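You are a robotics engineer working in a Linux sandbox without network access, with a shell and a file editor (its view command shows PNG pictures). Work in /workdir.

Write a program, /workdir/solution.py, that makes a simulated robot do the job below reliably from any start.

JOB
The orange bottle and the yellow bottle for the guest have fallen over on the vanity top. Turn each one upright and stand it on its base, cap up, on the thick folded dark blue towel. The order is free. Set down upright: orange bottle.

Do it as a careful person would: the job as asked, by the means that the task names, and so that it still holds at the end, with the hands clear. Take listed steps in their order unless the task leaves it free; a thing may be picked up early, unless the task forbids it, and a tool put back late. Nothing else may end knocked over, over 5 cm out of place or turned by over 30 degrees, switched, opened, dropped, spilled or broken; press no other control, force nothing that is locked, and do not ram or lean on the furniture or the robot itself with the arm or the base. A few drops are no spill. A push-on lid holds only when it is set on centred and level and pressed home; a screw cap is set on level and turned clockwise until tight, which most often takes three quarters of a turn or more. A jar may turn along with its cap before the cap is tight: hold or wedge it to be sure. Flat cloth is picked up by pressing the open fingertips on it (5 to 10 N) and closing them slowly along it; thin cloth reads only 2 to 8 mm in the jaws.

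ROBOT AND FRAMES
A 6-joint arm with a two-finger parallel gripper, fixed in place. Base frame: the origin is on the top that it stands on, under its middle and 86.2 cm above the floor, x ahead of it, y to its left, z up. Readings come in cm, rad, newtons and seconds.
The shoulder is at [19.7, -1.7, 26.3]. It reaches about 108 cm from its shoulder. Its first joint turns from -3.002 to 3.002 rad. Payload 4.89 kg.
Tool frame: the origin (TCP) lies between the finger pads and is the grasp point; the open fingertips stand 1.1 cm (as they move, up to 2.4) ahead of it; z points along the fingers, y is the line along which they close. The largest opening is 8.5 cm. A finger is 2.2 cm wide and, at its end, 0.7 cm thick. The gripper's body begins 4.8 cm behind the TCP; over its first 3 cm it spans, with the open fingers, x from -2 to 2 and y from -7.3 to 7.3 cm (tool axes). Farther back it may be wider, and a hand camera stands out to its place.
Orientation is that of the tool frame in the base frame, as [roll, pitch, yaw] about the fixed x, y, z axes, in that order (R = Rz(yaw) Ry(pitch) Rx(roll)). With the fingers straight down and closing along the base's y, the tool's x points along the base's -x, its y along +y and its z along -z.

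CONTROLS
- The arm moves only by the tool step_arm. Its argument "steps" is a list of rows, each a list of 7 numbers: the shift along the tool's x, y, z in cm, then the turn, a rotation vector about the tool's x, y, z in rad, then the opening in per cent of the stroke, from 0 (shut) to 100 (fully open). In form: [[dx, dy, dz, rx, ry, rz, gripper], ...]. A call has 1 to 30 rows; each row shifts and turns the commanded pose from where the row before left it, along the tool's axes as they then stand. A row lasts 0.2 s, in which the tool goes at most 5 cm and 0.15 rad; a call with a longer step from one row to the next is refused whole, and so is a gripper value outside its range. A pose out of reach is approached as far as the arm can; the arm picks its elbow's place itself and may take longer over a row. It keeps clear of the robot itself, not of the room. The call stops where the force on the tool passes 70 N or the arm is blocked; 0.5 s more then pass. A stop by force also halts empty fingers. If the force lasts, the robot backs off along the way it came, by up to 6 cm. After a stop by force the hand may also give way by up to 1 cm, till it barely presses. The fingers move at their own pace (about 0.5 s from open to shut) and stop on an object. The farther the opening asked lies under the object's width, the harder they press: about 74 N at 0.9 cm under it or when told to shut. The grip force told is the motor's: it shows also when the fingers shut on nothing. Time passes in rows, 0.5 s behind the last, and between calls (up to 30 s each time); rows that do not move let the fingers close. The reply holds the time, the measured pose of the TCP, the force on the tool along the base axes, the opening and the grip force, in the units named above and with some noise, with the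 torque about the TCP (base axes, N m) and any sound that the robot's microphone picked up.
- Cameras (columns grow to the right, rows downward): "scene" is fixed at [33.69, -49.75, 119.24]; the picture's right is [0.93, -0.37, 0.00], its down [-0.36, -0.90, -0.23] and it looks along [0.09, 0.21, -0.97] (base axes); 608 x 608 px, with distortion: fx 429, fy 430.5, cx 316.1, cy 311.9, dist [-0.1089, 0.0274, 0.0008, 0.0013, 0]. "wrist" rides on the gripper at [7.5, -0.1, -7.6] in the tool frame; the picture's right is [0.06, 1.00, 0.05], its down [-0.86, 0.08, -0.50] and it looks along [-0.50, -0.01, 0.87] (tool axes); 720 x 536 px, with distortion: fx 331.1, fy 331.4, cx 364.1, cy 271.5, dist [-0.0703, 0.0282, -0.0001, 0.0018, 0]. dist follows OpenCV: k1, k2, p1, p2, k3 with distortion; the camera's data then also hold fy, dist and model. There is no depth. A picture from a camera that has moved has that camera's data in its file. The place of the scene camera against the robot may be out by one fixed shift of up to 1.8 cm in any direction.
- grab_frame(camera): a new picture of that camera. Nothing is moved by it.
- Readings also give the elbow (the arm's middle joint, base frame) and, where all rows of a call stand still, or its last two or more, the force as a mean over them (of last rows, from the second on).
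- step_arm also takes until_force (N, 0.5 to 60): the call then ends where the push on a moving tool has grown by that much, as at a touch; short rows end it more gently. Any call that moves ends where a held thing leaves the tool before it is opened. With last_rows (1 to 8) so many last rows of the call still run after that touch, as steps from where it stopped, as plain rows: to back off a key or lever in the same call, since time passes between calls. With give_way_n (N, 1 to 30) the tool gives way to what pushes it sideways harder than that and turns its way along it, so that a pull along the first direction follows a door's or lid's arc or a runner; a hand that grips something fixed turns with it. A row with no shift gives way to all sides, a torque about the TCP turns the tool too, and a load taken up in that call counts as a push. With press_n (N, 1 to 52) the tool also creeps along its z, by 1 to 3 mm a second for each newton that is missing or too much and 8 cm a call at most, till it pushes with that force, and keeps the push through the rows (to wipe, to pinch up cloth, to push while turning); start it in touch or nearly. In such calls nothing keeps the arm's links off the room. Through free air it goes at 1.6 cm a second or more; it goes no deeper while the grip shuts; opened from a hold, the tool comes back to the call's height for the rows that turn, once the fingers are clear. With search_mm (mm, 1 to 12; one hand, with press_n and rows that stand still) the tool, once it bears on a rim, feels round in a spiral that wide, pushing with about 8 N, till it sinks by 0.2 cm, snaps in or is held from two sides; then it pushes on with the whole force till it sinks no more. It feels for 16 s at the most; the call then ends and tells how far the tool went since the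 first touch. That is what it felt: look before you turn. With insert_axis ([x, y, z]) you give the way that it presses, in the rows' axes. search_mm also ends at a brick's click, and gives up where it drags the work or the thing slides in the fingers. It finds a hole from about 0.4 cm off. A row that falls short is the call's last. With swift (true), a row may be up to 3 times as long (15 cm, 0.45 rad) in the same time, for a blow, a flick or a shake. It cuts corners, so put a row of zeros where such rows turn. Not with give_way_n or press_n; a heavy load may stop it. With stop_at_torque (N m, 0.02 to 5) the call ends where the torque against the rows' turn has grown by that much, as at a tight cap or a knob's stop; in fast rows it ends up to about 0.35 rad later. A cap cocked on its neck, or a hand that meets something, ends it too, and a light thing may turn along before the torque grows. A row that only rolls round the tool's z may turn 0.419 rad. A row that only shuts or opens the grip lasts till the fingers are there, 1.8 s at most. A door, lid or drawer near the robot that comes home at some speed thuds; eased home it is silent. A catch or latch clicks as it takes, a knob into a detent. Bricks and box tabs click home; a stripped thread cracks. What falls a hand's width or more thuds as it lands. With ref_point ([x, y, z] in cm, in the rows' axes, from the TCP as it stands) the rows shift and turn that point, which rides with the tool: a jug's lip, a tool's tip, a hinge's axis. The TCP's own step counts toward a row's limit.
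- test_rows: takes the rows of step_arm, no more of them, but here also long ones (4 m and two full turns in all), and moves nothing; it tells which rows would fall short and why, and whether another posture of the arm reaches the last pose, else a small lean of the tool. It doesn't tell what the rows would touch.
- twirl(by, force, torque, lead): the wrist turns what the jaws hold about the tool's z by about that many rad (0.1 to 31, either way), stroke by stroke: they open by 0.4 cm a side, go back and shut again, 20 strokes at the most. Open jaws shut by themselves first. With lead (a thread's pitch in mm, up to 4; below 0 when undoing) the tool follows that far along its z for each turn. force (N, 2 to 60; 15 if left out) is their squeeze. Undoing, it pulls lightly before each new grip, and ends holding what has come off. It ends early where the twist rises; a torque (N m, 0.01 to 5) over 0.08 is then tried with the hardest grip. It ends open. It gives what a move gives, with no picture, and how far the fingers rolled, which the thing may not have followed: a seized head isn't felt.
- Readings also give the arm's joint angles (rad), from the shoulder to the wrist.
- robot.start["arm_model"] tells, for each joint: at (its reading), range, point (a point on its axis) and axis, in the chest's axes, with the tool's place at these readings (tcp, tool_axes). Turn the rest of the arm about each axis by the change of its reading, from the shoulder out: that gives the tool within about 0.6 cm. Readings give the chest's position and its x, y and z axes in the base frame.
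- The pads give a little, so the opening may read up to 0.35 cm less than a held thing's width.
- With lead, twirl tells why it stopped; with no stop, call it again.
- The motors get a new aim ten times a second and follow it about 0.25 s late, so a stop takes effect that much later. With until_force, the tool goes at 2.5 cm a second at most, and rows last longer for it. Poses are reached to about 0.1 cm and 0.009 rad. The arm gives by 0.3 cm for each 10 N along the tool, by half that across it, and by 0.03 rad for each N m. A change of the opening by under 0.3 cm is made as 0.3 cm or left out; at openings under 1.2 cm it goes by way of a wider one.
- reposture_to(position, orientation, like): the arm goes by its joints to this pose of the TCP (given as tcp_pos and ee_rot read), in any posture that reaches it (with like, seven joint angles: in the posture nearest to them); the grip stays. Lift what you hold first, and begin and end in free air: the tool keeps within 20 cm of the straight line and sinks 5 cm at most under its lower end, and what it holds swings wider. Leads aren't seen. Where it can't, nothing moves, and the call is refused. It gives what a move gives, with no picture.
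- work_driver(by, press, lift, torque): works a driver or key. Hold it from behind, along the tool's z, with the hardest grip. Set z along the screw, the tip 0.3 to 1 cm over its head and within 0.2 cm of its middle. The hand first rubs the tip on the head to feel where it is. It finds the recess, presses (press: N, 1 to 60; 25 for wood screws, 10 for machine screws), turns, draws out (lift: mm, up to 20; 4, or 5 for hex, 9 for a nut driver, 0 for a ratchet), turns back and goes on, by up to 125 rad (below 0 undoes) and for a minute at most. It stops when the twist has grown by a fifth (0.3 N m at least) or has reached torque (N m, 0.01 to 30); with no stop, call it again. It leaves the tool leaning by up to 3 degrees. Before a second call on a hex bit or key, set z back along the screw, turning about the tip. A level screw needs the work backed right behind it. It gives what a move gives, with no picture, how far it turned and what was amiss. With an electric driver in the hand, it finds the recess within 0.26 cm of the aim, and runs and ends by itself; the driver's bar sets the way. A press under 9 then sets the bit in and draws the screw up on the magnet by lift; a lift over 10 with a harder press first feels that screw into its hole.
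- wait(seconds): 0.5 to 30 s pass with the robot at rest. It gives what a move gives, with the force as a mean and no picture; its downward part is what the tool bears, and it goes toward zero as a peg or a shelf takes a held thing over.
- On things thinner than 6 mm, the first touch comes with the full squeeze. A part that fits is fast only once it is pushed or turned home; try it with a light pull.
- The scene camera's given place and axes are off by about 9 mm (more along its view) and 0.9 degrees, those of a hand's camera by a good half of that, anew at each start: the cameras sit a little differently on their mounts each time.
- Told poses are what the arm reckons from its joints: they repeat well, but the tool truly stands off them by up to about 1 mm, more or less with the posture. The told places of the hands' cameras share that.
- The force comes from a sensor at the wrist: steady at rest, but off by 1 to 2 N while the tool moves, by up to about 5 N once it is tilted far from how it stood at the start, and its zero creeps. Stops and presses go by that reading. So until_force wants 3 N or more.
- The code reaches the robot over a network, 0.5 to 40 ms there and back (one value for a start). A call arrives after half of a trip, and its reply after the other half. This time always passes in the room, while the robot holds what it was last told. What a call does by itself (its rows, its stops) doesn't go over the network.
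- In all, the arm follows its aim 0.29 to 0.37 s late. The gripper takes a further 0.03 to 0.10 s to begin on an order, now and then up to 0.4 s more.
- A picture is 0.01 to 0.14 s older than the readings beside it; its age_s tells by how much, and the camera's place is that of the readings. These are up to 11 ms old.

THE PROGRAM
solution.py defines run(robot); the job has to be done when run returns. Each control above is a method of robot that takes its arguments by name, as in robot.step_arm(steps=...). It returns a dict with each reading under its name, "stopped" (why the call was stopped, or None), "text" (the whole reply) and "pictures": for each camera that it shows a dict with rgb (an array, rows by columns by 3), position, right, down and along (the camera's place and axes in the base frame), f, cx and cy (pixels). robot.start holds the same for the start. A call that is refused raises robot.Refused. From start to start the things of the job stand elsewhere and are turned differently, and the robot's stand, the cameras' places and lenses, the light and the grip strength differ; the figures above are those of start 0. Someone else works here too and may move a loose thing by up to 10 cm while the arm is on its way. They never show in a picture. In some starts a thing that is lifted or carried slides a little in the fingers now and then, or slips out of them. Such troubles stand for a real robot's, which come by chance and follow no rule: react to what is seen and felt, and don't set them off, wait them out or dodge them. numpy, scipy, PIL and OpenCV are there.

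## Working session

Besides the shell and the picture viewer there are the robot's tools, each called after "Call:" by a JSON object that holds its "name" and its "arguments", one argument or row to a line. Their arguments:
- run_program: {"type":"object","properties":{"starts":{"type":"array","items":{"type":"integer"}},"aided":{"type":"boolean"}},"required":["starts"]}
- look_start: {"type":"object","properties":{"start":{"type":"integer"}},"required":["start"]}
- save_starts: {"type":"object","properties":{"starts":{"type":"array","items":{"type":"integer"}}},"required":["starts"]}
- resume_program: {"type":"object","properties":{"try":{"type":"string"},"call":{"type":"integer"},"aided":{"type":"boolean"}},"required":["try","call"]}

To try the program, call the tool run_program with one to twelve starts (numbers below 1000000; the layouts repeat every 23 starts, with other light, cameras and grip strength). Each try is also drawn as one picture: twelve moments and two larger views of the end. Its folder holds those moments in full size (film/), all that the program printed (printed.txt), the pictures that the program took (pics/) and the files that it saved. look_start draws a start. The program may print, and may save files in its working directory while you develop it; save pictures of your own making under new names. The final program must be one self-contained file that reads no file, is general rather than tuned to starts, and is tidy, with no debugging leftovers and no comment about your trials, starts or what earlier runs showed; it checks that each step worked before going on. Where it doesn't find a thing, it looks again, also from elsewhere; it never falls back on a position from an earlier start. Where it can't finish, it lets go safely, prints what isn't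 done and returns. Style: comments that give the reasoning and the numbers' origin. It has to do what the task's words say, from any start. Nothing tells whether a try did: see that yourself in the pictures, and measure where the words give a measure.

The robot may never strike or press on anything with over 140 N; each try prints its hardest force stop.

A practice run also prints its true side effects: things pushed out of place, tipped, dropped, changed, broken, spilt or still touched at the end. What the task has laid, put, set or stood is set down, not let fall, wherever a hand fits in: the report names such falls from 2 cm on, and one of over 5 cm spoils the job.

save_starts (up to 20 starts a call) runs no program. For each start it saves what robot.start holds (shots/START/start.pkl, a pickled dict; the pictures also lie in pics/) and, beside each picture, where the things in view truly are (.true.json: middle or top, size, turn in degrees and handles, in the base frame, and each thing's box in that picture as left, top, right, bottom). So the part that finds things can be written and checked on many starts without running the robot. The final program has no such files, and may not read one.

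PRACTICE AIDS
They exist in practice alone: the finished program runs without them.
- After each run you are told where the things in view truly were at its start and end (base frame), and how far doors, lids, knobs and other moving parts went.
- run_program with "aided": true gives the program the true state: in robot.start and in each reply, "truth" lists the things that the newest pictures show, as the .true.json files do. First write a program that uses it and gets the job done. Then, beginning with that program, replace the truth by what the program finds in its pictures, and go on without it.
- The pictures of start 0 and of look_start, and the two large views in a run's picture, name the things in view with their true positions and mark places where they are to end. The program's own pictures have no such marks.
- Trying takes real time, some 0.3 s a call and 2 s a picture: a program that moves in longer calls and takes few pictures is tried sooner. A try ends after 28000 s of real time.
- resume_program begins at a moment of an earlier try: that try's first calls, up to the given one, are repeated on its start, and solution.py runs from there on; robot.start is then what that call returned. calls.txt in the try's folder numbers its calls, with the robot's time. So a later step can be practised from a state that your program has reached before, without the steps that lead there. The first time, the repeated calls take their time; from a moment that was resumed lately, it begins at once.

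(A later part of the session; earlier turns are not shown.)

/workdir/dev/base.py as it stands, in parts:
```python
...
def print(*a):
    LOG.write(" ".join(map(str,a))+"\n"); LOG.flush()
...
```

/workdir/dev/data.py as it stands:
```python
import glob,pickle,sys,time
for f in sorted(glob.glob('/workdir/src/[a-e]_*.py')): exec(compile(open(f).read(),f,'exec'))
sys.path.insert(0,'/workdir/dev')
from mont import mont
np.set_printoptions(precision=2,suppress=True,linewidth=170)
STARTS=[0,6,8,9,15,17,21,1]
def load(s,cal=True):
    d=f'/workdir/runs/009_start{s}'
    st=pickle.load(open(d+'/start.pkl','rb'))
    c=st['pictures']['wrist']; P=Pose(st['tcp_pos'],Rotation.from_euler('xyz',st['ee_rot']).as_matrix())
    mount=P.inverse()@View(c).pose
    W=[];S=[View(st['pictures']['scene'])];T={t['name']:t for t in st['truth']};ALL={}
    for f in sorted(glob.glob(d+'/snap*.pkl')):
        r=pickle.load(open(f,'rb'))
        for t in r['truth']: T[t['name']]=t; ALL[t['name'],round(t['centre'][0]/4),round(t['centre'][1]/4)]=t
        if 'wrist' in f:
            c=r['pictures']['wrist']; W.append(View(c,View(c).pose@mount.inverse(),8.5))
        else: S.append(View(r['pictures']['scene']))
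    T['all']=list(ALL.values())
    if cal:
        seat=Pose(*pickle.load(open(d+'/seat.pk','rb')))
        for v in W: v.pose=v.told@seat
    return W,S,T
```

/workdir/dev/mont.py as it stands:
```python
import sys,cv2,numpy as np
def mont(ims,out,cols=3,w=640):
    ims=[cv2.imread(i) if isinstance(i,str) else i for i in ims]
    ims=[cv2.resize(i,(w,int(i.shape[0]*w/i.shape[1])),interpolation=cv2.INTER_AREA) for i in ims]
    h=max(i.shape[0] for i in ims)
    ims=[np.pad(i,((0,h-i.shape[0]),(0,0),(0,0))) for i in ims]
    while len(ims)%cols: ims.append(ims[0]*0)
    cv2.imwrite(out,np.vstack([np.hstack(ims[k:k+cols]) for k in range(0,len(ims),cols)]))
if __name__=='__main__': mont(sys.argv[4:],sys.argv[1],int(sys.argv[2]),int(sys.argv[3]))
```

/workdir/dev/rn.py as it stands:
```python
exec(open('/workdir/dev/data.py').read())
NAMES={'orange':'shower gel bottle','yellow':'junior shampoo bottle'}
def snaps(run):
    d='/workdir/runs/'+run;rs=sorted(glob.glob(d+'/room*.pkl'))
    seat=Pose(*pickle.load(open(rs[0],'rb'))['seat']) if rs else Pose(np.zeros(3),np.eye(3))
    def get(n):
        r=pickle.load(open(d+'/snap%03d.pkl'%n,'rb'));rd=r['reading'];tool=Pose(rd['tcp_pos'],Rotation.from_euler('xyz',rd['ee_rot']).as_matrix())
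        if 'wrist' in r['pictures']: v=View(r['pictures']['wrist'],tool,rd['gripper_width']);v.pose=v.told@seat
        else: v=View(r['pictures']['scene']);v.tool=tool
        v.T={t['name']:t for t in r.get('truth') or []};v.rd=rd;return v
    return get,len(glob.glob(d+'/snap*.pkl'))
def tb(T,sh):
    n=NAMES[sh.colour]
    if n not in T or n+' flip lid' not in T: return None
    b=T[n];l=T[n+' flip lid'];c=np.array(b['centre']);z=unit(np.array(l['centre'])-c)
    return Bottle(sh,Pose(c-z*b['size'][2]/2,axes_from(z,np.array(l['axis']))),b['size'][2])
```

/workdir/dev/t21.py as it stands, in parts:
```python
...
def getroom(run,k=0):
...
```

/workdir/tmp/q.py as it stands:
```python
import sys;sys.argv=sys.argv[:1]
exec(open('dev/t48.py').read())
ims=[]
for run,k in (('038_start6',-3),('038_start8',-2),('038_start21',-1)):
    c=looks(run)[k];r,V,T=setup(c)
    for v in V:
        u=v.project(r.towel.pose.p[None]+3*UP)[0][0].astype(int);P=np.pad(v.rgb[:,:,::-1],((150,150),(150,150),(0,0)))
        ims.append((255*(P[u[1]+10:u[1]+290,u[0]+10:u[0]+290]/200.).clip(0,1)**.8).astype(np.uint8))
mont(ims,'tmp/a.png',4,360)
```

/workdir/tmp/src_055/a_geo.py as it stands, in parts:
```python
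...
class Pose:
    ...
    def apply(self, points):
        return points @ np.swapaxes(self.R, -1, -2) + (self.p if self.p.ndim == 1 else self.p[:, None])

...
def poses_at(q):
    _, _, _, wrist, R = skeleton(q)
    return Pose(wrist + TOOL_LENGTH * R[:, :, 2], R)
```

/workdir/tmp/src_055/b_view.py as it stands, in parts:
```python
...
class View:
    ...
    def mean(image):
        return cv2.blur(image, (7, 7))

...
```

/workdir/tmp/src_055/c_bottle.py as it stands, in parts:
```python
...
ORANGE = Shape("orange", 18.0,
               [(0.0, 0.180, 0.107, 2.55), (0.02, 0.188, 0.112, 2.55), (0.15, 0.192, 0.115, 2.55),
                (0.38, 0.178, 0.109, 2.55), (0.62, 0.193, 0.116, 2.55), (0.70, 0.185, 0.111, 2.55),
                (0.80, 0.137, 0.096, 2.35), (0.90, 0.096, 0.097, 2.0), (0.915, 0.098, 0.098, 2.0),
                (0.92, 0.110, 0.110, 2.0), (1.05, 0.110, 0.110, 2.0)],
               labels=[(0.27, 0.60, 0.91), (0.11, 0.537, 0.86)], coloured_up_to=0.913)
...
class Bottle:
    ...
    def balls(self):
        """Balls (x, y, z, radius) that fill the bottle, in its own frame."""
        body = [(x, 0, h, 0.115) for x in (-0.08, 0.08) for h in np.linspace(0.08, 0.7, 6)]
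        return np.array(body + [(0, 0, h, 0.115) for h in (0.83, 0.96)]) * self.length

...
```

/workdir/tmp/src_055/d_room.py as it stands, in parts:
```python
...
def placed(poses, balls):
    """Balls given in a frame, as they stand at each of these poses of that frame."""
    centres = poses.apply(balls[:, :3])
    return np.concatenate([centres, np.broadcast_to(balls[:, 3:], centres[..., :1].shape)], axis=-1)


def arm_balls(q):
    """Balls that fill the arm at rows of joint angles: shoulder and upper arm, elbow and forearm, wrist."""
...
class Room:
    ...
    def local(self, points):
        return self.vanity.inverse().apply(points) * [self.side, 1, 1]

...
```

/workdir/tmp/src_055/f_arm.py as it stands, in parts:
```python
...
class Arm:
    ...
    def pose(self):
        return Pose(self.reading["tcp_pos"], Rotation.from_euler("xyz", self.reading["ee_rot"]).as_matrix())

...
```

```bash
cd /workdir && sed -n 1,45p src/a_geo.py; cat dev/hook.py; cat dev/e.sh; cat dev/t62.py; ls; ls -d */ ; ls tries 2>/dev/null | tail -20
```

```text
"""Stand the orange and the yellow bottle upright on the folded dark blue towel.

The hand camera surveys the vanity top. The survey pictures calibrate that
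camera, give a height map of whatever stands about, and show the towel and the
bottles, whose outlines are fitted with a shape model. Each bottle, lying or
standing, is then gripped, turned upright, pressed into the soft towel to make
itself a seat, and let go. Every step is checked by grip, force or picture, and
a bottle that has moved, slipped or leans is looked for and taken again.

Lengths are in cm, angles in rad, forces in N; places are in the base frame.
"""
import contextlib
import copy
import itertools
from dataclasses import dataclass

import cv2
import numpy as np
from scipy import ndimage
from scipy.interpolate import PchipInterpolator
from scipy.optimize import least_squares
from scipy.spatial import cKDTree
from scipy.spatial.distance import cdist
from scipy.spatial.transform import Rotation

UP = np.array([0.0, 0.0, 1.0])
DEG = np.pi / 180
OPEN = 8.5  # the gripper's largest opening


# ---------------------------------------------------------------- geometry

def unit(v):
    v = np.asarray(v, float)
    return v / np.maximum(np.linalg.norm(v, axis=-1, keepdims=True), 1e-12)


def level(v):
    """The horizontal part of a vector."""
    return np.asarray(v, float) * [1, 1, 0]


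def heading(angle):
    return np.stack([np.cos(angle), np.sin(angle), np.zeros_like(angle)], axis=-1)



# ======================= DEV HOOK =======================
import pickle, time, traceback, functools
_LOG=open('log.txt','w'); _T={}; _N=[0]; _S={'t':0,'calls':0}
np.set_printoptions(precision=2,suppress=True,linewidth=200)
def log(*a):
    _LOG.write('%6.1f '%_S['t']+' '.join('%.2f'%x if isinstance(x,(float,np.floating)) else str(x) for x in a)+'\n');_LOG.flush()
def _true(shape):
    name='shower gel bottle' if shape.colour=='orange' else 'junior shampoo bottle'
    if name not in _T or name+' flip lid' not in _T: return None
    b=_T[name];l=_T[name+' flip lid'];c=np.array(b['centre']);z=unit(np.array(l['centre'])-c)
    if b['_n']!=l['_n']: return None
    return Bottle(shape,Pose(c-z*b['size'][2]/2,axes_from(z,np.array(l['axis']))),b['size'][2])
def _f(v,d=1): return '('+','.join('%.*f'%(d,x) for x in v)+')'
def _bd(b):
    if b is None: return 'None'
    s='%s%s lean %.1f L %.1f'%(b.shape.colour[0],_f(b.middle,0),b.lean/DEG,b.length);t=_true(b.shape);R=b.pose.R
    if t: s+=' | err%s ax%s yaw%.0f true%s L %.1f'%(_f((b.middle-t.middle)@R),_f(((b.axis-t.axis)@R)[:2]/DEG),np.degrees(np.arctan((t.pose.R[:,0]@R[:,1])/(t.pose.R[:,0]@R[:,0]))),_f((t.axis@axes_from(UP,R[:,0]+1e-6))[:2]/DEG) if t.lean<.5 else '%.0f'%(t.lean/DEG),t.length)
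    else:
        t=_T.get('shower gel bottle' if b.shape.colour=='orange' else 'junior shampoo bottle')
        if t: s+=' | err%s truetilt %s'%(_f((b.middle-t['centre'])@R),t.get('tilt'))
    return s
def _hd(hold,b): return 'tilt%.1f h%.3f s%.2f cam%+.0f'%(np.degrees(np.arcsin(-hold.R[2,2])),hold.p[2]/b.length,-hold.p[:2]@unit(hold.R[:2,2]),np.sign(hold.R[2,0]))
class _Robot:
    def __init__(s,r): s.r=r;s.start=r.start;s.Refused=r.Refused;s.last=r.start
    def __getattr__(s,name):
        def f(**kw):
            r=getattr(s.r,name)(**kw);_S['calls']+=1
            if 't' in r: _S['t']=r['t']
            if 'tcp_pos' in r: s.last=r
            for t in r.get('truth') or []: _T[t['name']]=dict(t,_n=_S['calls'])
            if name=='grab_frame':
                pickle.dump(dict(r,reading={k:v for k,v in s.last.items() if k not in('pictures','truth')}),open('snap%03d.pkl'%_N[0],'wb'));log('    snap',_N[0],kw['camera']);_N[0]+=1
            elif name=='test_rows': log('    test',r.get('would fall short'),'|',r['text'][:60])
            else: log('    #%d'%_S['calls'],name,len(kw.get('steps',[])),{k:v for k,v in kw.items() if k!='steps'} or '',r['tcp_pos'],'F',r.get('mean force',r['ft_force']),'w',r['gripper_width'],r['finger_force'],'q',np.array(r['joint angles'])[[0,1,3,4,5,6]],' '.join('%s%s'%(t['name'][0],t.get('tilt')) for t in r.get('truth') or [] if t['name'] in('shower gel bottle','junior shampoo bottle')),r['stopped'] or '',*[(k,r[k]) for k in r if 'sound' in k or 'hear' in k])
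            return r
        return f
def _wrap(cls,name,after):
    f=getattr(cls,name)
    def g(self,*a,**k):
        t0=time.process_time()
        try: r=f(self,*a,**k)
        except Exception as e:
            log('!!',name,repr(e));raise
        try: log(name,*['(%.0fs)'%(time.process_time()-t0)]*(time.process_time()-t0>1.5),*after(self,r,*a))
        except Exception as e: log('HOOK',name,repr(e))
        return r
    setattr(cls,name,g)
def _state(j):
    r=j.room;tw=r.towel
    pickle.dump(dict(seat=(j.arm.seat.p,j.arm.seat.R),vanity=(r.vanity.p,r.vanity.R),side=r.side,camera=(r.camera.p,r.camera.R),table=r.table,towel=tw and (tw.pose.p,tw.pose.R,tw.half,tw.blue),bottles=[(b.pose.p,b.pose.R,b.length) if b else None for b in map(r.bottles.get,(ORANGE,YELLOW))],bare=r.bare,points=r.points),open('room%03d.pkl'%_N[0],'wb'))
    return ['table',r.table,'towel',tw and _f(tw.pose.p)+_f(2*tw.half),_T.get('folded hand towel',{}).get('centre'),*['\n         '+_bd(r.bottles.get(s)) for s in SHAPES]]
_wrap(Job,'survey',lambda j,r,*a:_state(j));_wrap(Job,'look_round',lambda j,r,*a:_state(j))
_wrap(Job,'choose',lambda j,r,b,*a:['cost',r[0].cost,_hd(r[0].hold,b),'w',r[0].width,'uv',j.room.towel.pose.inverse().apply(r[1].p)[:2],'yaw',np.degrees(np.arctan2(*(j.room.towel.pose.R.T@r[1].R[:,0])[1::-1]))])
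_wrap(Job,'confirm',lambda j,r,*a:[_bd(r)])
_wrap(Job,'check_hold',lambda j,r,*a:['in_hand','slip'+_f((j.load.slip*[1,1,57.3,57.3])[:3+(abs(j.load.slip[3])>.01)]+0),_hd(j.load.hold,j.load.bottle),_bd(j.load.held_by(j.arm.pose))])
_wrap(Job,'close_on',lambda j,r,*a:[_hd(r.hold,r.bottle),_bd(r.bottle)])
for _n in('stand_on_top','stand_first','stand_second','put_down','recover','shut_lid'): _wrap(Job,_n,lambda j,r,*a:['DONE'])
_run=run
def run(robot):
    try: _run(_Robot(robot))
    except Exception: log(traceback.format_exc());print(traceback.format_exc()[-300:])
#!/bin/bash
cd /workdir; python dev/ew.py "$@" | sed -E 's/ uv \[[^]]*\]//; s/.the bottle slid too far in the fingers.\)/SLID/g; s/(\.~\S+)( \1)+/\1/g; s/.the (.)[a-z]+ bottle has slipped out of the fingers.\)/\1OUT/g; s/.the (.)[a-z]+ bottle is not where it was.\)/\1GONE/g; s/ LOOK recover OK/ R/g; s/tilt([-0-9]+)\.0 h0(\...)0 s(\S+)0 cam(.)1 w (...)./t\1 h\2 s\3 c\4 w\5/; s/stand_//g; s/\.~//g; s/ +/ /g'
exec(open('dev/t21.py').read().split("if __name__")[0])
import json
def case(n):
    r=getroom('047_start46',0)
    if n!='46':
        T={t['name']:t for t in json.load(open('shots/%s/pics/000_scene.true.json'%n))['things']}
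        Y=tb(T,YELLOW)
        if Y is None: print(n,'no lid');return None,None
        r.bottles[YELLOW]=Y
    r.points=r.points[r.stand_gaps(np.insert(r.points,3,0,1)[:,None])>1.5];r.map()
    return r,r.bottles[YELLOW]
for n in sys.argv[1:]:
    if 'start' in n: r=getroom(n,0);Y=r.bottles.get(YELLOW)
    else: r,Y=case(n)
    if Y is None: continue
    t0=time.time()
    print(n,Y.middle,round(Y.lean/DEG),round(Y.length,1),'axis',Y.axis,'out',way_out(r,Y))
    for kind in (0,1):
        if kind and Y.lean<.8: continue
        P=plans_for_laying(r,Y) if kind else plans_for_top(r,Y,grips_for(r,Y))
        for c,g,st in P[:1]:
            R=route(r,g.take.shifted(g.lift),arrival(st@g.hold),g.width,Y,g.hold);print('   ',['top','lay'][kind],'%.2f'%c,gd(g,Y),'roll %.0f'%(np.arcsin(g.take.R[2,1])/DEG),joints_for(g.take)[0],R and '%.2f'%R[0],'%.0fs'%(time.time()-t0))
__pycache__
build.sh
dev
log.txt
pics
runs
shots
solution.py
src
start0
tmp
__pycache__/
dev/
pics/
runs/
shots/
src/
start0/
tmp/
```

```bash
cd /workdir && ls runs | tail -15; ls runs/055_start1032 | head -20; cat dev/t21.py; cat /tmp/q.py 2>/dev/null | head -40; python - <<'E'
import json
T=json.load(open('/workdir/shots/1032/pics/000_scene.true.json'))
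for t in T['things']: print(t['name'],t.get('centre'),t.get('size'),t.get('tilt'))
E
```

```text
052_start2024
053_start2024
054_start2024
055_start1032
055_start2300
055_start2361
055_start3000
055_start3001
055_start3002
055_start3003
055_start3004
055_start3005
055_start3006
055_start3007
055_start3008
calls.txt
film
film.png
log.txt
pics
printed.txt
room012.pkl
room020.pkl
room027.pkl
room034.pkl
room052.pkl
room064.pkl
room076.pkl
room083.pkl
room087.pkl
room097.pkl
room102.pkl
room114.pkl
snap000.pkl
snap001.pkl
exec(open('dev/rn.py').read())
def getroom(run,k=0):
    d=pickle.load(open(sorted(glob.glob('runs/%s/room*.pkl'%run))[k],'rb'))
    if d['towel'] is None: return getroom(run,k+1)
    r=Room.__new__(Room);r.vanity=Pose(*d['vanity']);r.side=d['side'];r.camera=Pose(*d['camera']);r.table=d['table'];r.dents=[];t=d['towel'];r.towel=Towel(Pose(*t[:2]),*t[2:])
    r.bottles={sh:Bottle(sh,Pose(*b[:2]),b[2]) for sh,b in zip((ORANGE,YELLOW),d['bottles']) if b}
    if 'P' in d: r.take_in(d['P'])
    else: r.points=d['points']
    r.map()
    if 'bare' in d: r.bare=d['bare']
    else:
        get,_=snaps(run);r.bare=np.zeros((0,4));r.map_bare([get(n) for n in range(2,12)],r.at(grid_of(np.arange(-8,122,.5),np.arange(-6,55,.5),[r.table]))[:,:,0])
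    return r
def gd(g,b): return 'c%.2f tilt%.0f h%.2f s%.1f cam%+.0f w%.1f'%(g.cost,np.degrees(np.arcsin(-g.hold.R[2,2])),g.hold.p[2]/b.length,-g.hold.p[:2]@unit(g.hold.R[:2,2]),np.sign(g.hold.R[2,0]),g.width)+' pg%.1f'%palm_gaps(b,g.hold)
if __name__=='__main__':
  for run in sys.argv[1:]:
    r=getroom(run);O,Y=r.bottles[ORANGE],r.bottles[YELLOW];t0=time.time();print(run,len(r.bare))
    def show(n,pl,b):
        global t0
        c,g,st=pl[0];print('  ',n,'%.2f'%c,gd(g,b),'uv',r.towel.pose.inverse().apply(st.p)[:2].round(1),*(lambda R:['route',R and '%.2f tight %d'%(R[2].max(),(R[2]>.3).sum())])(route(r,g.take.shifted(g.lift),arrival(st@g.hold),g.width,b,g.hold)));t0=time.time();r.bottles[b.shape]=b.at(st);return b.at(st)
    O=show('top',plans_for_top(r,O,grips_for(r,O)),O)
    Y=show('1st',plans_for_first(r,Y,O),Y)
    show('2nd',plans_for_second(r,O,Y),O)
exec(open('dev/t21.py').read().split("if __name__")[0])
ims=[]
for run,k in(('051_start2016',1),('051_start1032',1),('051_start2024',1),('051_start2338',0)):
    r=getroom(run,k);Y=r.bottles[YELLOW]
    sp,c=bare_spots(r,Y);print(run,Y.middle,[(*s[:2].round().tolist(),round(float(x),1)) for s,x in zip(sp,c)])
    P=plans_for_top(r,Y,grips_for(r,Y))
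    for c,g,st in P[:2]:
        R=route(r,g.take.shifted(g.lift),arrival(st@g.hold),g.width,Y,g.hold);print('   plan %.2f'%c,gd(g,Y),st.p,'stand %.2f'%stand_costs(r,Y,g,st)[0],R and '%.2f'%R[0])
    im=np.full((80*4,130*4,3),255,np.uint8);px=lambda p:(((r.local(p)[...,:2]+[20,10])*4).astype(int))
    T=np.kron(r.tops.T[:,:130],np.ones((4,4)));im[T>0]=np.stack([200-6*T[T>0]]*3,1).clip(0,255)
    for s in r.bare: cv2.circle(im,px(s[:3]),int(s[3]/2.5),(0,160,0),-1)
    for b in r.bottles.values():
        for q in placed(b.pose,b.balls()): cv2.circle(im,px(q[:3]),int(q[3]*4),(0,120,255) if b.shape is ORANGE else (0,220,220),-1)
    cv2.polylines(im,[px(r.towel.pose.apply(np.array([[1,1,0],[1,-1,0],[-1,-1,0],[-1,1,0]])*[*r.towel.half,0]))],True,(255,0,0),2);ims.append(im)
mont(ims,'tmp/a.png',2,520)
shower gel bottle [44.2, -8.7, 3.0] [6.4, 4.0, 16.6] 90
folded hand towel [76.1, -0.1, 2.2] None None
junior shampoo bottle [10.5, -18.3, 12.0] [7.2, 4.2, 18.4] 90
lid [45.3, 10.1, 13.7] [4.6, 4.6, 4.1] 0
hair spray can [45.3, 10.1, 7.3] [4.6, 4.6, 14.9] 0
```

```bash
cd /workdir && cat dev/rn.py; cat > dev/t70.py <<'E'
# how well are the other things mapped? (aided runs have truth in their snaps)
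exec(open('dev/t21.py').read().split("if __name__")[0])
import collections,os
res=collections.defaultdict(list)
for d in sorted(glob.glob('runs/0[34]*')):
    run=os.path.basename(d)
    if not glob.glob(d+'/room*.pkl'): continue
    T={}
    for n in range(2,12):
        try: s=pickle.load(open(d+'/snap%03d.pkl'%n,'rb'))
        except Exception: break
        for t in s.get('truth') or []: T[t['name']]=t
    if not T: continue
    try: r=getroom(run)
    except Exception as e: continue
    for n,t in T.items():
        if 'size' not in t or 'centre' not in t or t.get('tilt',0)>10 or 'bottle' in n and ('gel' in n or 'junior' in n): continue
        c=np.array(t['centre']);top=c[2]+t['size'][2]/2
        if top<5: continue
        i,j=np.round(r.local(c)-r.corner).astype(int)[:2]
        if not(3<i<156 and 3<j<76): continue
        res[n].append((run[:3]+'/'+run[9:],round(top),r.tops[i-3:i+4,j-3:j+4].max()))
for n,v in res.items():
    e=np.array([b-a for _,a,b in v]);print(n,len(v),'top',np.mean([a for _,a,b in v]).round(),'err pct',np.percentile(e,[0,10,25,50,90]))
E
python dev/t70.py
```

```text
exec(open('/workdir/dev/data.py').read())
NAMES={'orange':'shower gel bottle','yellow':'junior shampoo bottle'}
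def snaps(run):
    d='/workdir/runs/'+run;rs=sorted(glob.glob(d+'/room*.pkl'))
    seat=Pose(*pickle.load(open(rs[0],'rb'))['seat']) if rs else Pose(np.zeros(3),np.eye(3))
    def get(n):
        r=pickle.load(open(d+'/snap%03d.pkl'%n,'rb'));rd=r['reading'];tool=Pose(rd['tcp_pos'],Rotation.from_euler('xyz',rd['ee_rot']).as_matrix())
        if 'wrist' in r['pictures']: v=View(r['pictures']['wrist'],tool,rd['gripper_width']);v.pose=v.told@seat
        else: v=View(r['pictures']['scene']);v.tool=tool
        v.T={t['name']:t for t in r.get('truth') or []};v.rd=rd;return v
    return get,len(glob.glob(d+'/snap*.pkl'))
def tb(T,sh):
    n=NAMES[sh.colour]
    if n not in T or n+' flip lid' not in T: return None
    b=T[n];l=T[n+' flip lid'];c=np.array(b['centre']);z=unit(np.array(l['centre'])-c)
    return Bottle(sh,Pose(c-z*b['size'][2]/2,axes_from(z,np.array(l['axis']))),b['size'][2])
scrubbing brush 56 top 8.0 err pct [-1.  0.  0.  1.  1.]
hair dryer 36 top 7.0 err pct [-8. -8. -8. -7. -2.]
box of gauze pads 7 top 10.0 err pct [0. 0. 0. 0. 1.]
toilet roll 17 top 9.0 err pct [0.  0.  0.  1.  1.4]
cream cleanser 10 top 20.0 err pct [-20.   -1.1   1.    2.    3.1]
lid 12 top 16.0 err pct [0.  0.  0.  0.5 1.9]
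hair spray can 10 top 15.0 err pct [1. 1. 1. 1. 3.]
soap dispenser 3 top 15.0 err pct [-2.  -1.8 -1.5 -1.  -1. ]
brush head 3 top 23.0 err pct [-23.  -19.6 -14.5  -6.   -6. ]
measuring jug 9 top 14.0 err pct [-15. -15. -15. -15.   0.]
bath salts lid 6 top 9.0 err pct [0. 0. 0. 0. 0.]
bath salts jar 4 top 8.0 err pct [0.  0.  0.  0.5 1. ]
box of bandages 3 top 10.0 err pct [1. 1. 1. 1. 1.]
```

```bash
cd /workdir && cat >> dev/t70.py <<'E'
for n in ('measuring jug','cream cleanser','brush head','soap dispenser'): print(n,res[n])
E
sed -i "s/res\[n\].append((run\[:3\]+'\/'+run\[9:\],/res[n].append((run[:3]+'\/'+run[9:]+str(r.local(c)[:2].round()),/" dev/t70.py && python dev/t70.py | tail -4 | sed 's/np.int64//g'; cat dev/data.py | head -30
```

```text
measuring jug [('033/15[94. 41.]', 16, (16)), ('034/6[15. 37.]', 14, (13)), ('036/16[11. 39.]', 14, (-1)), ('036/6[15. 37.]', 14, (-1)), ('037/16[11. 39.]', 14, (-1)), ('037/20[20. 40.]', 14, (-1)), ('038/20[20. 40.]', 14, (-1)), ('038/6[15. 37.]', 14, (13)), ('039/15[94. 41.]', 16, (16))]
cream cleanser [('030/9[84. 54.]', 20, (23)), ('032/2[78. 53.]', 21, (25)), ('032/5[73. 11.]', 19, (20)), ('034/9[84. 54.]', 20, (23)), ('037/17[70.  7.]', 19, (-1)), ('037/2[78. 53.]', 21, (23)), ('038/2[78. 53.]', 21, (23)), ('038/21[63. 54.]', 22, (24)), ('038/8[79. 11.]', 20, (21)), ('039/8[79. 11.]', 20, (21))]
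brush head [('032/5[103.  59.]', 22, (-1)), ('034/7[108.  62.]', 23, (17)), ('036/7[108.  62.]', 23, (17))]
soap dispenser [('032/4[54. 46.]', 15, (14)), ('037/20[66. 45.]', 15, (14)), ('038/20[66. 45.]', 15, (13))]
import glob,pickle,sys,time
for f in sorted(glob.glob('/workdir/src/[a-e]_*.py')): exec(compile(open(f).read(),f,'exec'))
sys.path.insert(0,'/workdir/dev')
from mont import mont
np.set_printoptions(precision=2,suppress=True,linewidth=170)
STARTS=[0,6,8,9,15,17,21,1]
def load(s,cal=True):
    d=f'/workdir/runs/009_start{s}'
    st=pickle.load(open(d+'/start.pkl','rb'))
    c=st['pictures']['wrist']; P=Pose(st['tcp_pos'],Rotation.from_euler('xyz',st['ee_rot']).as_matrix())
    mount=P.inverse()@View(c).pose
    W=[];S=[View(st['pictures']['scene'])];T={t['name']:t for t in st['truth']};ALL={}
    for f in sorted(glob.glob(d+'/snap*.pkl')):
        r=pickle.load(open(f,'rb'))
        for t in r['truth']: T[t['name']]=t; ALL[t['name'],round(t['centre'][0]/4),round(t['centre'][1]/4)]=t
        if 'wrist' in f:
            c=r['pictures']['wrist']; W.append(View(c,View(c).pose@mount.inverse(),8.5))
        else: S.append(View(r['pictures']['scene']))
    T['all']=list(ALL.values())
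    if cal:
        seat=Pose(*pickle.load(open(d+'/seat.pk','rb')))
        for v in W: v.pose=v.told@seat
    return W,S,T
```

```bash
cd /workdir && cat > dev/t71.py <<'E'
exec(open('dev/t21.py').read().split("if __name__")[0])
def draw(r,S=5):
    im=np.full((80*S,130*S,3),255,np.uint8);px=lambda p:(((r.local(p)[...,:2]+[20,10])*S).astype(int))
    T=np.kron(r.tops.T[:,:130],np.ones((S,S)));im[T>0]=np.stack([220-8*T[T>0]]*3,1).clip(0,255)
    for s in r.bare: cv2.circle(im,px(s[:3]),int(s[3]/2.5),(0,160,0),-1)
    for b in r.bottles.values():
        for q in placed(b.pose,b.balls()): cv2.circle(im,px(q[:3]),int(q[3]*S),(0,120,255) if b.shape is ORANGE else (0,220,220),-1)
    cv2.polylines(im,[px(r.towel.pose.apply(np.array([[1,1,0],[1,-1,0],[-1,-1,0],[-1,1,0]])*[*r.towel.half,0]))],True,(255,0,0),2)
    cv2.polylines(im,[px(np.array([[-12.5,-21.3,0],[15.3,-21.3,0],[15.3,14,0],[-12.5,14,0.]]))],True,(0,0,255),2)
    return im,px
if __name__=='__main__':
    ims=[]
    for a in sys.argv[1:]:
        run,k=a.split(':');ims.append(draw(getroom(run,int(k)))[0])
    mont(ims,'tmp/a.png',2,650)
E
python dev/t71.py 055_start1032:0 055_start1032:4 055_start2300:0 055_start3002:0; grep -v "snap\|test" runs/055_start1032/log.txt | awk '$1>345 && $1<405' | cut -c1-230 | head -40
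```

```text
 346.6     #173 step_arm 17 {'until_force': 7} [44.9, -8.57, 3.75] F [-1.0, -0.1, -0.8] w 8.53 0.00 q [-0.37  0.61  1.97  1.93  1.88  2.76]  
 347.6     #174 wait 0 {'seconds': 0.5} [44.91, -8.57, 3.76] F [-1.05, -0.13, -0.66] w 8.53 0.00 q [-0.37  0.61  1.97  1.93  1.88  2.76]  
 349.3     #175 step_arm 3  [44.92, -8.58, 3.76] F [-1.0, -0.2, -0.5] w 3.85 43.40 q [-0.37  0.61  1.97  1.93  1.88  2.76]  
 349.3 close_on tilt40.1 h0.536 s0.73 cam+1 o(44,-9,3) lean 90.4 L 16.3
 351.5     #177 step_arm 7  [45.01, -8.48, 7.88] F [-1.3, -0.3, -4.5] w 3.85 43.80 q [-0.37  0.52  1.96  1.84  1.87  2.76]  
 352.6     #178 wait 0 {'seconds': 0.5} [45.0, -8.48, 7.88] F [-1.17, -0.16, -4.78] w 3.85 43.30 q [-0.37  0.52  1.96  1.84  1.87  2.76]  
 352.6 check_hold (2s) in_hand slip(0.0,0.0,0.0) tilt40.1 h0.536 s0.73 cam+1 o(44,-9,7) lean 89.7 L 16.3
 361.3     #180 step_arm 30  [46.6, -9.1, 15.14] F [-1.7, -0.1, 2.8] w 4.03 43.90 q [-0.57  0.69  1.57  1.1   1.53  0.41]  
 364.3     #181 step_arm 12  [47.24, -9.32, 17.69] F [-1.3, 0.2, -4.8] w 4.03 44.30 q [-0.38  0.5   1.7   1.36  1.86 -0.25]   ('heard', 'click')
 365.4     #182 wait 0 {'seconds': 0.5} [47.23, -9.32, 17.69] F [-1.51, 0.22, -4.67] w 4.03 43.80 q [-0.38  0.5   1.7   1.36  1.86 -0.25]  
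 365.4 check_hold (2s) in_hand slip(0.0,0.0,0.0) tilt40.1 h0.536 s0.73 cam+1 o(47,-9,17) lean 0.1 L 16.3
 369.0     #184 step_arm 5 {'until_force': 15} [45.89, -9.3, 17.2] F [-1.4, 0.0, -4.3] w 4.00 44.10 q [-0.39  0.48  1.74  1.39  1.87 -0.25]  stopped in row 3: the force on the tool changed by as much as was asked; the commanded po
 369.0 !! stand_on_top Trouble("the hand ended 3.4 cm short of its goal (stopped in row 3: the force on the tool changed by as much as was asked; the commanded pose now lies on the row's line, as far along as the tool got)")
 371.5     #185 step_arm 9 {'until_force': 15} [45.91, -9.29, 21.21] F [-1.1, 0.3, -5.0] w 4.00 43.90 q [-0.38  0.43  1.7   1.3   1.87 -0.25]  
 373.2     #186 step_arm 5  [47.17, -9.26, 17.72] F [-1.6, 0.1, -4.4] w 4.00 43.60 q [-0.38  0.5   1.7   1.36  1.86 -0.25]  
 374.3     #187 wait 0 {'seconds': 0.5} [47.16, -9.27, 17.74] F [-1.65, 0.3, -4.45] w 4.00 44.20 q [-0.38  0.5   1.7   1.36  1.86 -0.25]  
 374.3 check_hold (2s) in_hand slip(0.0,0.0,0.0) tilt40.1 h0.536 s0.73 cam+1 o(46,-9,17) lean 0.2 L 16.3
 377.9     #189 step_arm 5 {'until_force': 15} [45.96, -9.28, 17.17] F [-2.1, 0.0, -0.3] w 4.00 44.20 q [-0.38  0.49  1.74  1.38  1.87 -0.25]  stopped in row 3: the force on the tool changed by as much as was asked; the commanded 
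 381.1     #190 step_arm 12  [42.24, -9.92, 17.44] F [-1.0, -0.3, -4.7] w 4.00 44.00 q [-0.22  0.29  2.08  1.8   2.25 -0.77]  
 382.3     #191 step_arm 3 {'until_force': 15} [41.86, -10.07, 17.43] F [-1.1, -0.2, -4.7] w 4.00 43.90 q [-0.21  0.27  2.13  1.87  2.29 -0.84]  
 383.4     #192 wait 0 {'seconds': 0.5} [41.86, -10.07, 17.43] F [-0.98, -0.34, -4.72] w 4.00 44.00 q [-0.21  0.27  2.13  1.87  2.29 -0.84]  
 383.4 check_hold (2s) in_hand slip(0.0,0.0,0.0) tilt40.1 h0.536 s0.73 cam+1 o(41,-11,17) lean 0.5 L 16.3
 386.9     #194 step_arm 5 {'until_force': 15} [41.36, -10.61, 17.22] F [-1.1, -0.9, -0.4] w 4.00 44.30 q [-0.22  0.27  2.15  1.89  2.3  -0.85]  stopped in row 3: the force on the tool changed by as much as was asked; the commande
 388.4     #195 step_arm 3 {'until_force': 15} [41.36, -8.91, 17.2] F [-1.1, -0.9, 3.4] w 4.00 44.70 q [-0.19  0.28  2.11  1.8   2.26 -0.75]  
 393.1     #196 step_arm 20  [41.09, -5.61, 17.45] F [-0.8, 0.5, -3.4] w 4.00 43.90 q [-0.61  0.35  1.94  1.41  1.49  0.06]  
 395.1     #197 step_arm 5 {'until_force': 15} [41.33, -9.0, 17.45] F [-0.7, 0.3, -3.5] w 4.00 43.90 q [-0.7   0.36  1.92  1.41  1.46  0.09]  
 396.2     #198 wait 0 {'seconds': 0.5} [41.32, -8.98, 17.45] F [-0.78, 0.37, -3.57] w 4.00 43.50 q [-0.7   0.36  1.92  1.41  1.46  0.09]  
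 396.2 check_hold (2s) in_hand slip(0.0,0.0,0.0) tilt40.1 h0.536 s0.73 cam+1 o(41,-8,17) lean 0.2 L 16.3
 399.6     #200 step_arm 5 {'until_force': 15} [40.78, -8.51, 17.26] F [-1.4, 1.0, 0.6] w 4.00 44.00 q [-0.7   0.35  1.94  1.42  1.46  0.09]  stopped in row 3: the force on the tool changed by as much as was asked; the commanded p
 401.9     #201 step_arm 7 {'until_force': 15} [41.19, -8.22, 17.23] F [-1.0, 0.4, 4.9] w 4.00 43.60 q [-0.62  0.38  1.9   1.4   1.55  0.01]  
```

View /workdir/tmp/a.png

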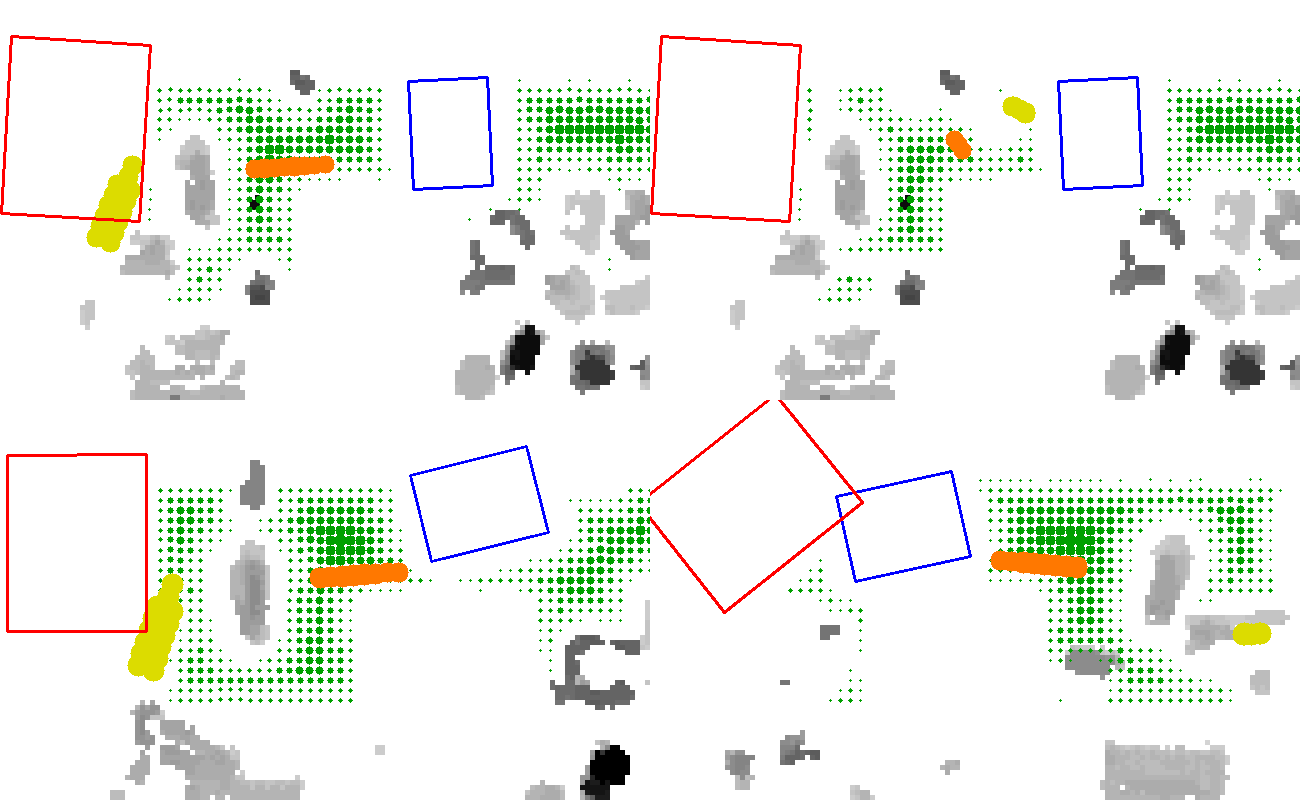

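```bash
cd /workdir && grep "snap" runs/055_start1032/log.txt | awk '$1>340 && $1<400' | head; cat > /tmp/a.py <<'E'
exec(open('dev/t21.py').read().split("if __name__")[0])
get,n=snaps('055_start1032')
r=getroom('055_start1032',4)
q=np.array([[-0.39,0.48,1.74,1.39,1.87,-0.25]])
t=poses_at(q)[0];print(t.p,t.R[:,2],r.local(t.p));print(r.local(arm_balls(q)[2][0][:,:3]).round())
mont([get(k).rgb for k in (7,8,9,77,78,79)],'tmp/a.png',3,520)
E
python /tmp/a.py; cat runs/055_start1032/printed.txt | head
```

```text
 342.4     snap 40 wrist
 349.3     snap 41 wrist
 352.6     snap 42 wrist
 365.4     snap 43 wrist
 374.3     snap 44 wrist
 383.4     snap 45 wrist
 396.2     snap 46 wrist
[45.87 -9.61 17.31] [-0.76 -0.   -0.64] [39.21 24.53 17.31]
[[45. 36. 40.]
 [47. 31. 40.]
 [50. 27. 40.]
 [52. 23. 40.]
 [50. 22. 42.]
 [53. 23. 39.]
 [55. 24. 36.]
 [58. 26. 33.]
 [60. 26. 35.]
 [56. 25. 31.]
 [52. 25. 28.]]
```

View /workdir/tmp/a.png

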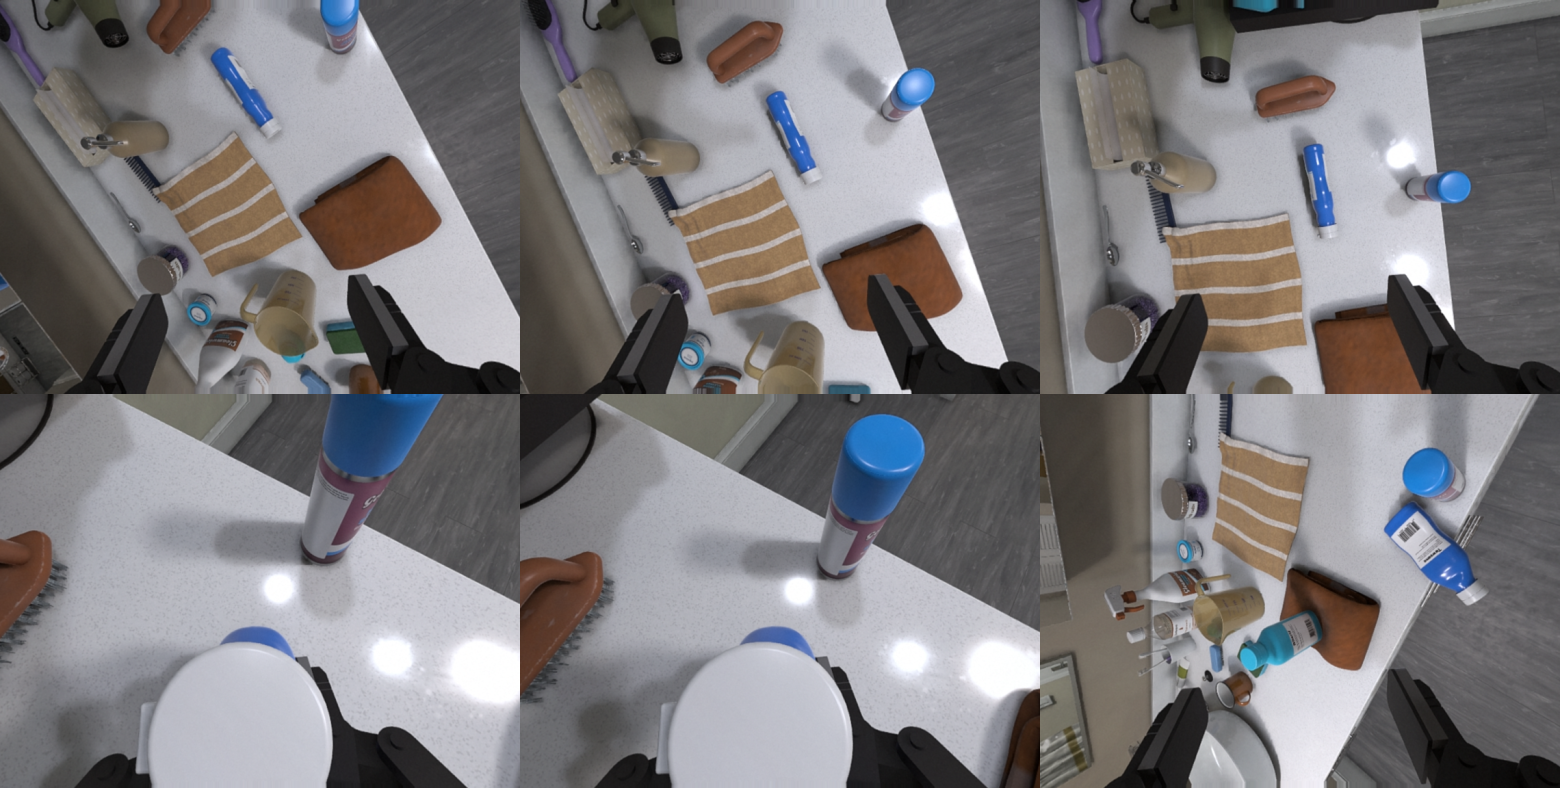

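```bash
cd /workdir && cat > /tmp/a.py <<'E'
exec(open('dev/t21.py').read().split("if __name__")[0])
get,n=snaps('055_start1032')
mont([get(k).rgb[...,::-1] for k in (41,42,43,44,46,47)],'tmp/a.png',3,450)
E
python /tmp/a.py; grep -v "test" runs/055_start1032/log.txt | awk '$1>352 && $1<362' | cut -c1-200;  grep -v "snap\|test" runs/055_start1032/log.txt | awk '$1>400 && $1<470' | cut -c1-130 | grep -v "wait\|check_hold" | head -40
```

```text
 352.6     #178 wait 0 {'seconds': 0.5} [45.0, -8.48, 7.88] F [-1.17, -0.16, -4.78] w 3.85 43.30 q [-0.37  0.52  1.96  1.84  1.87  2.76]  
 352.6     snap 42 wrist
 352.6 check_hold (2s) in_hand slip(0.0,0.0,0.0) tilt40.1 h0.536 s0.73 cam+1 o(44,-9,7) lean 89.7 L 16.3
 361.3     #180 step_arm 30  [46.6, -9.1, 15.14] F [-1.7, -0.1, 2.8] w 4.03 43.90 q [-0.57  0.69  1.57  1.1   1.53  0.41]  
 401.9     #201 step_arm 7 {'until_force': 15} [41.19, -8.22, 17.23] F [-1.0, 0.4, 4.9] w 4.00 43.60 q [-0.62  0.38  1.9   1.4   1
 406.5     #202 step_arm 20  [43.11, -5.81, 17.26] F [-1.3, 0.1, -4.2] w 4.00 43.50 q [-0.12  0.32  2.05  1.74  2.22 -0.7 ]  
 411.2     #203 step_arm 20 {'until_force': 15} [43.87, -4.87, 17.39] F [-0.5, -0.4, -3.6] w 4.00 43.80 q [-0.    0.23  2.31  2.32
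 415.0     #204 step_arm 16  [45.24, -3.38, 17.5] F [1.2, -0.5, -2.6] w 4.00 43.50 q [-0.12  0.4   2.71  3.84  2.1  -2.63]  
 419.3     #207 step_arm 5 {'until_force': 15} [45.9, -4.22, 17.25] F [1.2, -0.7, -1.5] w 4.00 44.20 q [-0.14  0.43  2.69  3.88  2
 420.6     #208 step_arm 30 {'until_force': 7.12} [45.91, -4.25, 17.25] F [1.1, -0.6, -2.4] w 4.00 43.90 q [-0.14  0.43  2.69  3.8
 422.1     #209 step_arm 3  [45.91, -4.25, 17.25] F [1.01, -0.45, 1.06] w 4.52 0.30 q [-0.14  0.43  2.69  3.88  2.09 -2.65]  
 423.5     #210 step_arm 3  [45.91, -4.24, 17.25] F [1.12, -0.45, 1.51] w 5.51 0.00 q [-0.14  0.43  2.69  3.88  2.09 -2.65]  
 425.4     #211 step_arm 3  [45.91, -4.24, 17.25] F [0.99, -0.51, 1.33] w 8.53 0.10 q [-0.14  0.43  2.69  3.88  2.09 -2.65]  
 425.4 put_down (9s) DONE
 426.6     #212 step_arm 3  [45.91, -4.24, 17.25] F [0.93, -0.57, 1.3] w 8.53 0.10 q [-0.14  0.43  2.69  3.88  2.09 -2.65]  
 430.5     #213 step_arm 10 {'until_force': 15} [41.74, 0.34, 22.36] F [1.2, -0.7, 1.2] w 8.53 0.10 q [ 0.04  0.08  2.74  3.49  2.
 434.8     #214 step_arm 18  [44.99, 11.82, 38.31] F [0.2, -0.2, 0.2] w 8.53 0.00 q [ 0.34 -0.07  1.9   1.61  2.25 -0.03]  
 438.4     #217 step_arm 9  [64.69, 4.75, 34.58] F [-1.4, 0.0, -0.7] w 8.53 0.10 q [ 0.02  0.74  0.84  0.77  1.98 -0.01]  
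 442.4     #220 step_arm 11  [62.28, -14.88, 36.62] F [-1.0, 0.5, -0.3] w 8.53 0.20 q [-0.49  0.64  0.9   0.85  1.58 -1.06]  
 446.6     #223 step_arm 12  [42.19, -20.08, 38.09] F [0.5, 0.3, 1.3] w 8.53 0.00 q [-1.06 -0.07  1.79  1.28  1.21 -0.68]  
 447.7 look_round (4s) table -0.14 towel (76.3,0.1,5.4)(21.4,15.8) None 
 447.7 recover (13s) DONE
 447.7 choose (4s) cost 0.28 tilt20.0 h0.670 s-0.80 cam+1 w 4.12 uv [-3.78 -1.32] yaw 123.75
 461.1     #229 step_arm 13  [65.84, 1.02, 14.91] F [-2.0, 0.7, 0.2] w 8.53 0.10 q [-0.27  1.15  0.71  0.64  1.42  0.06]  
 462.1 confirm y(60,4,9) lean 0.2 L 18.3
 467.3     #232 step_arm 21 {'until_force': 7} [59.03, 4.29, 12.15] F [-1.3, 0.9, 0.0] w 8.53 0.10 q [-0.25  0.99  1.12  0.89  1.4
 469.9     #234 step_arm 3  [59.05, 4.29, 12.16] F [-1.15, 1.05, 0.21] w 4.03 44.20 q [-0.25  0.99  1.12  0.89  1.41  0.06]  
 469.9 close_on tilt20.0 h0.670 s-0.81 cam+1 y(60,4,9) lean 0.1 L 18.3
```

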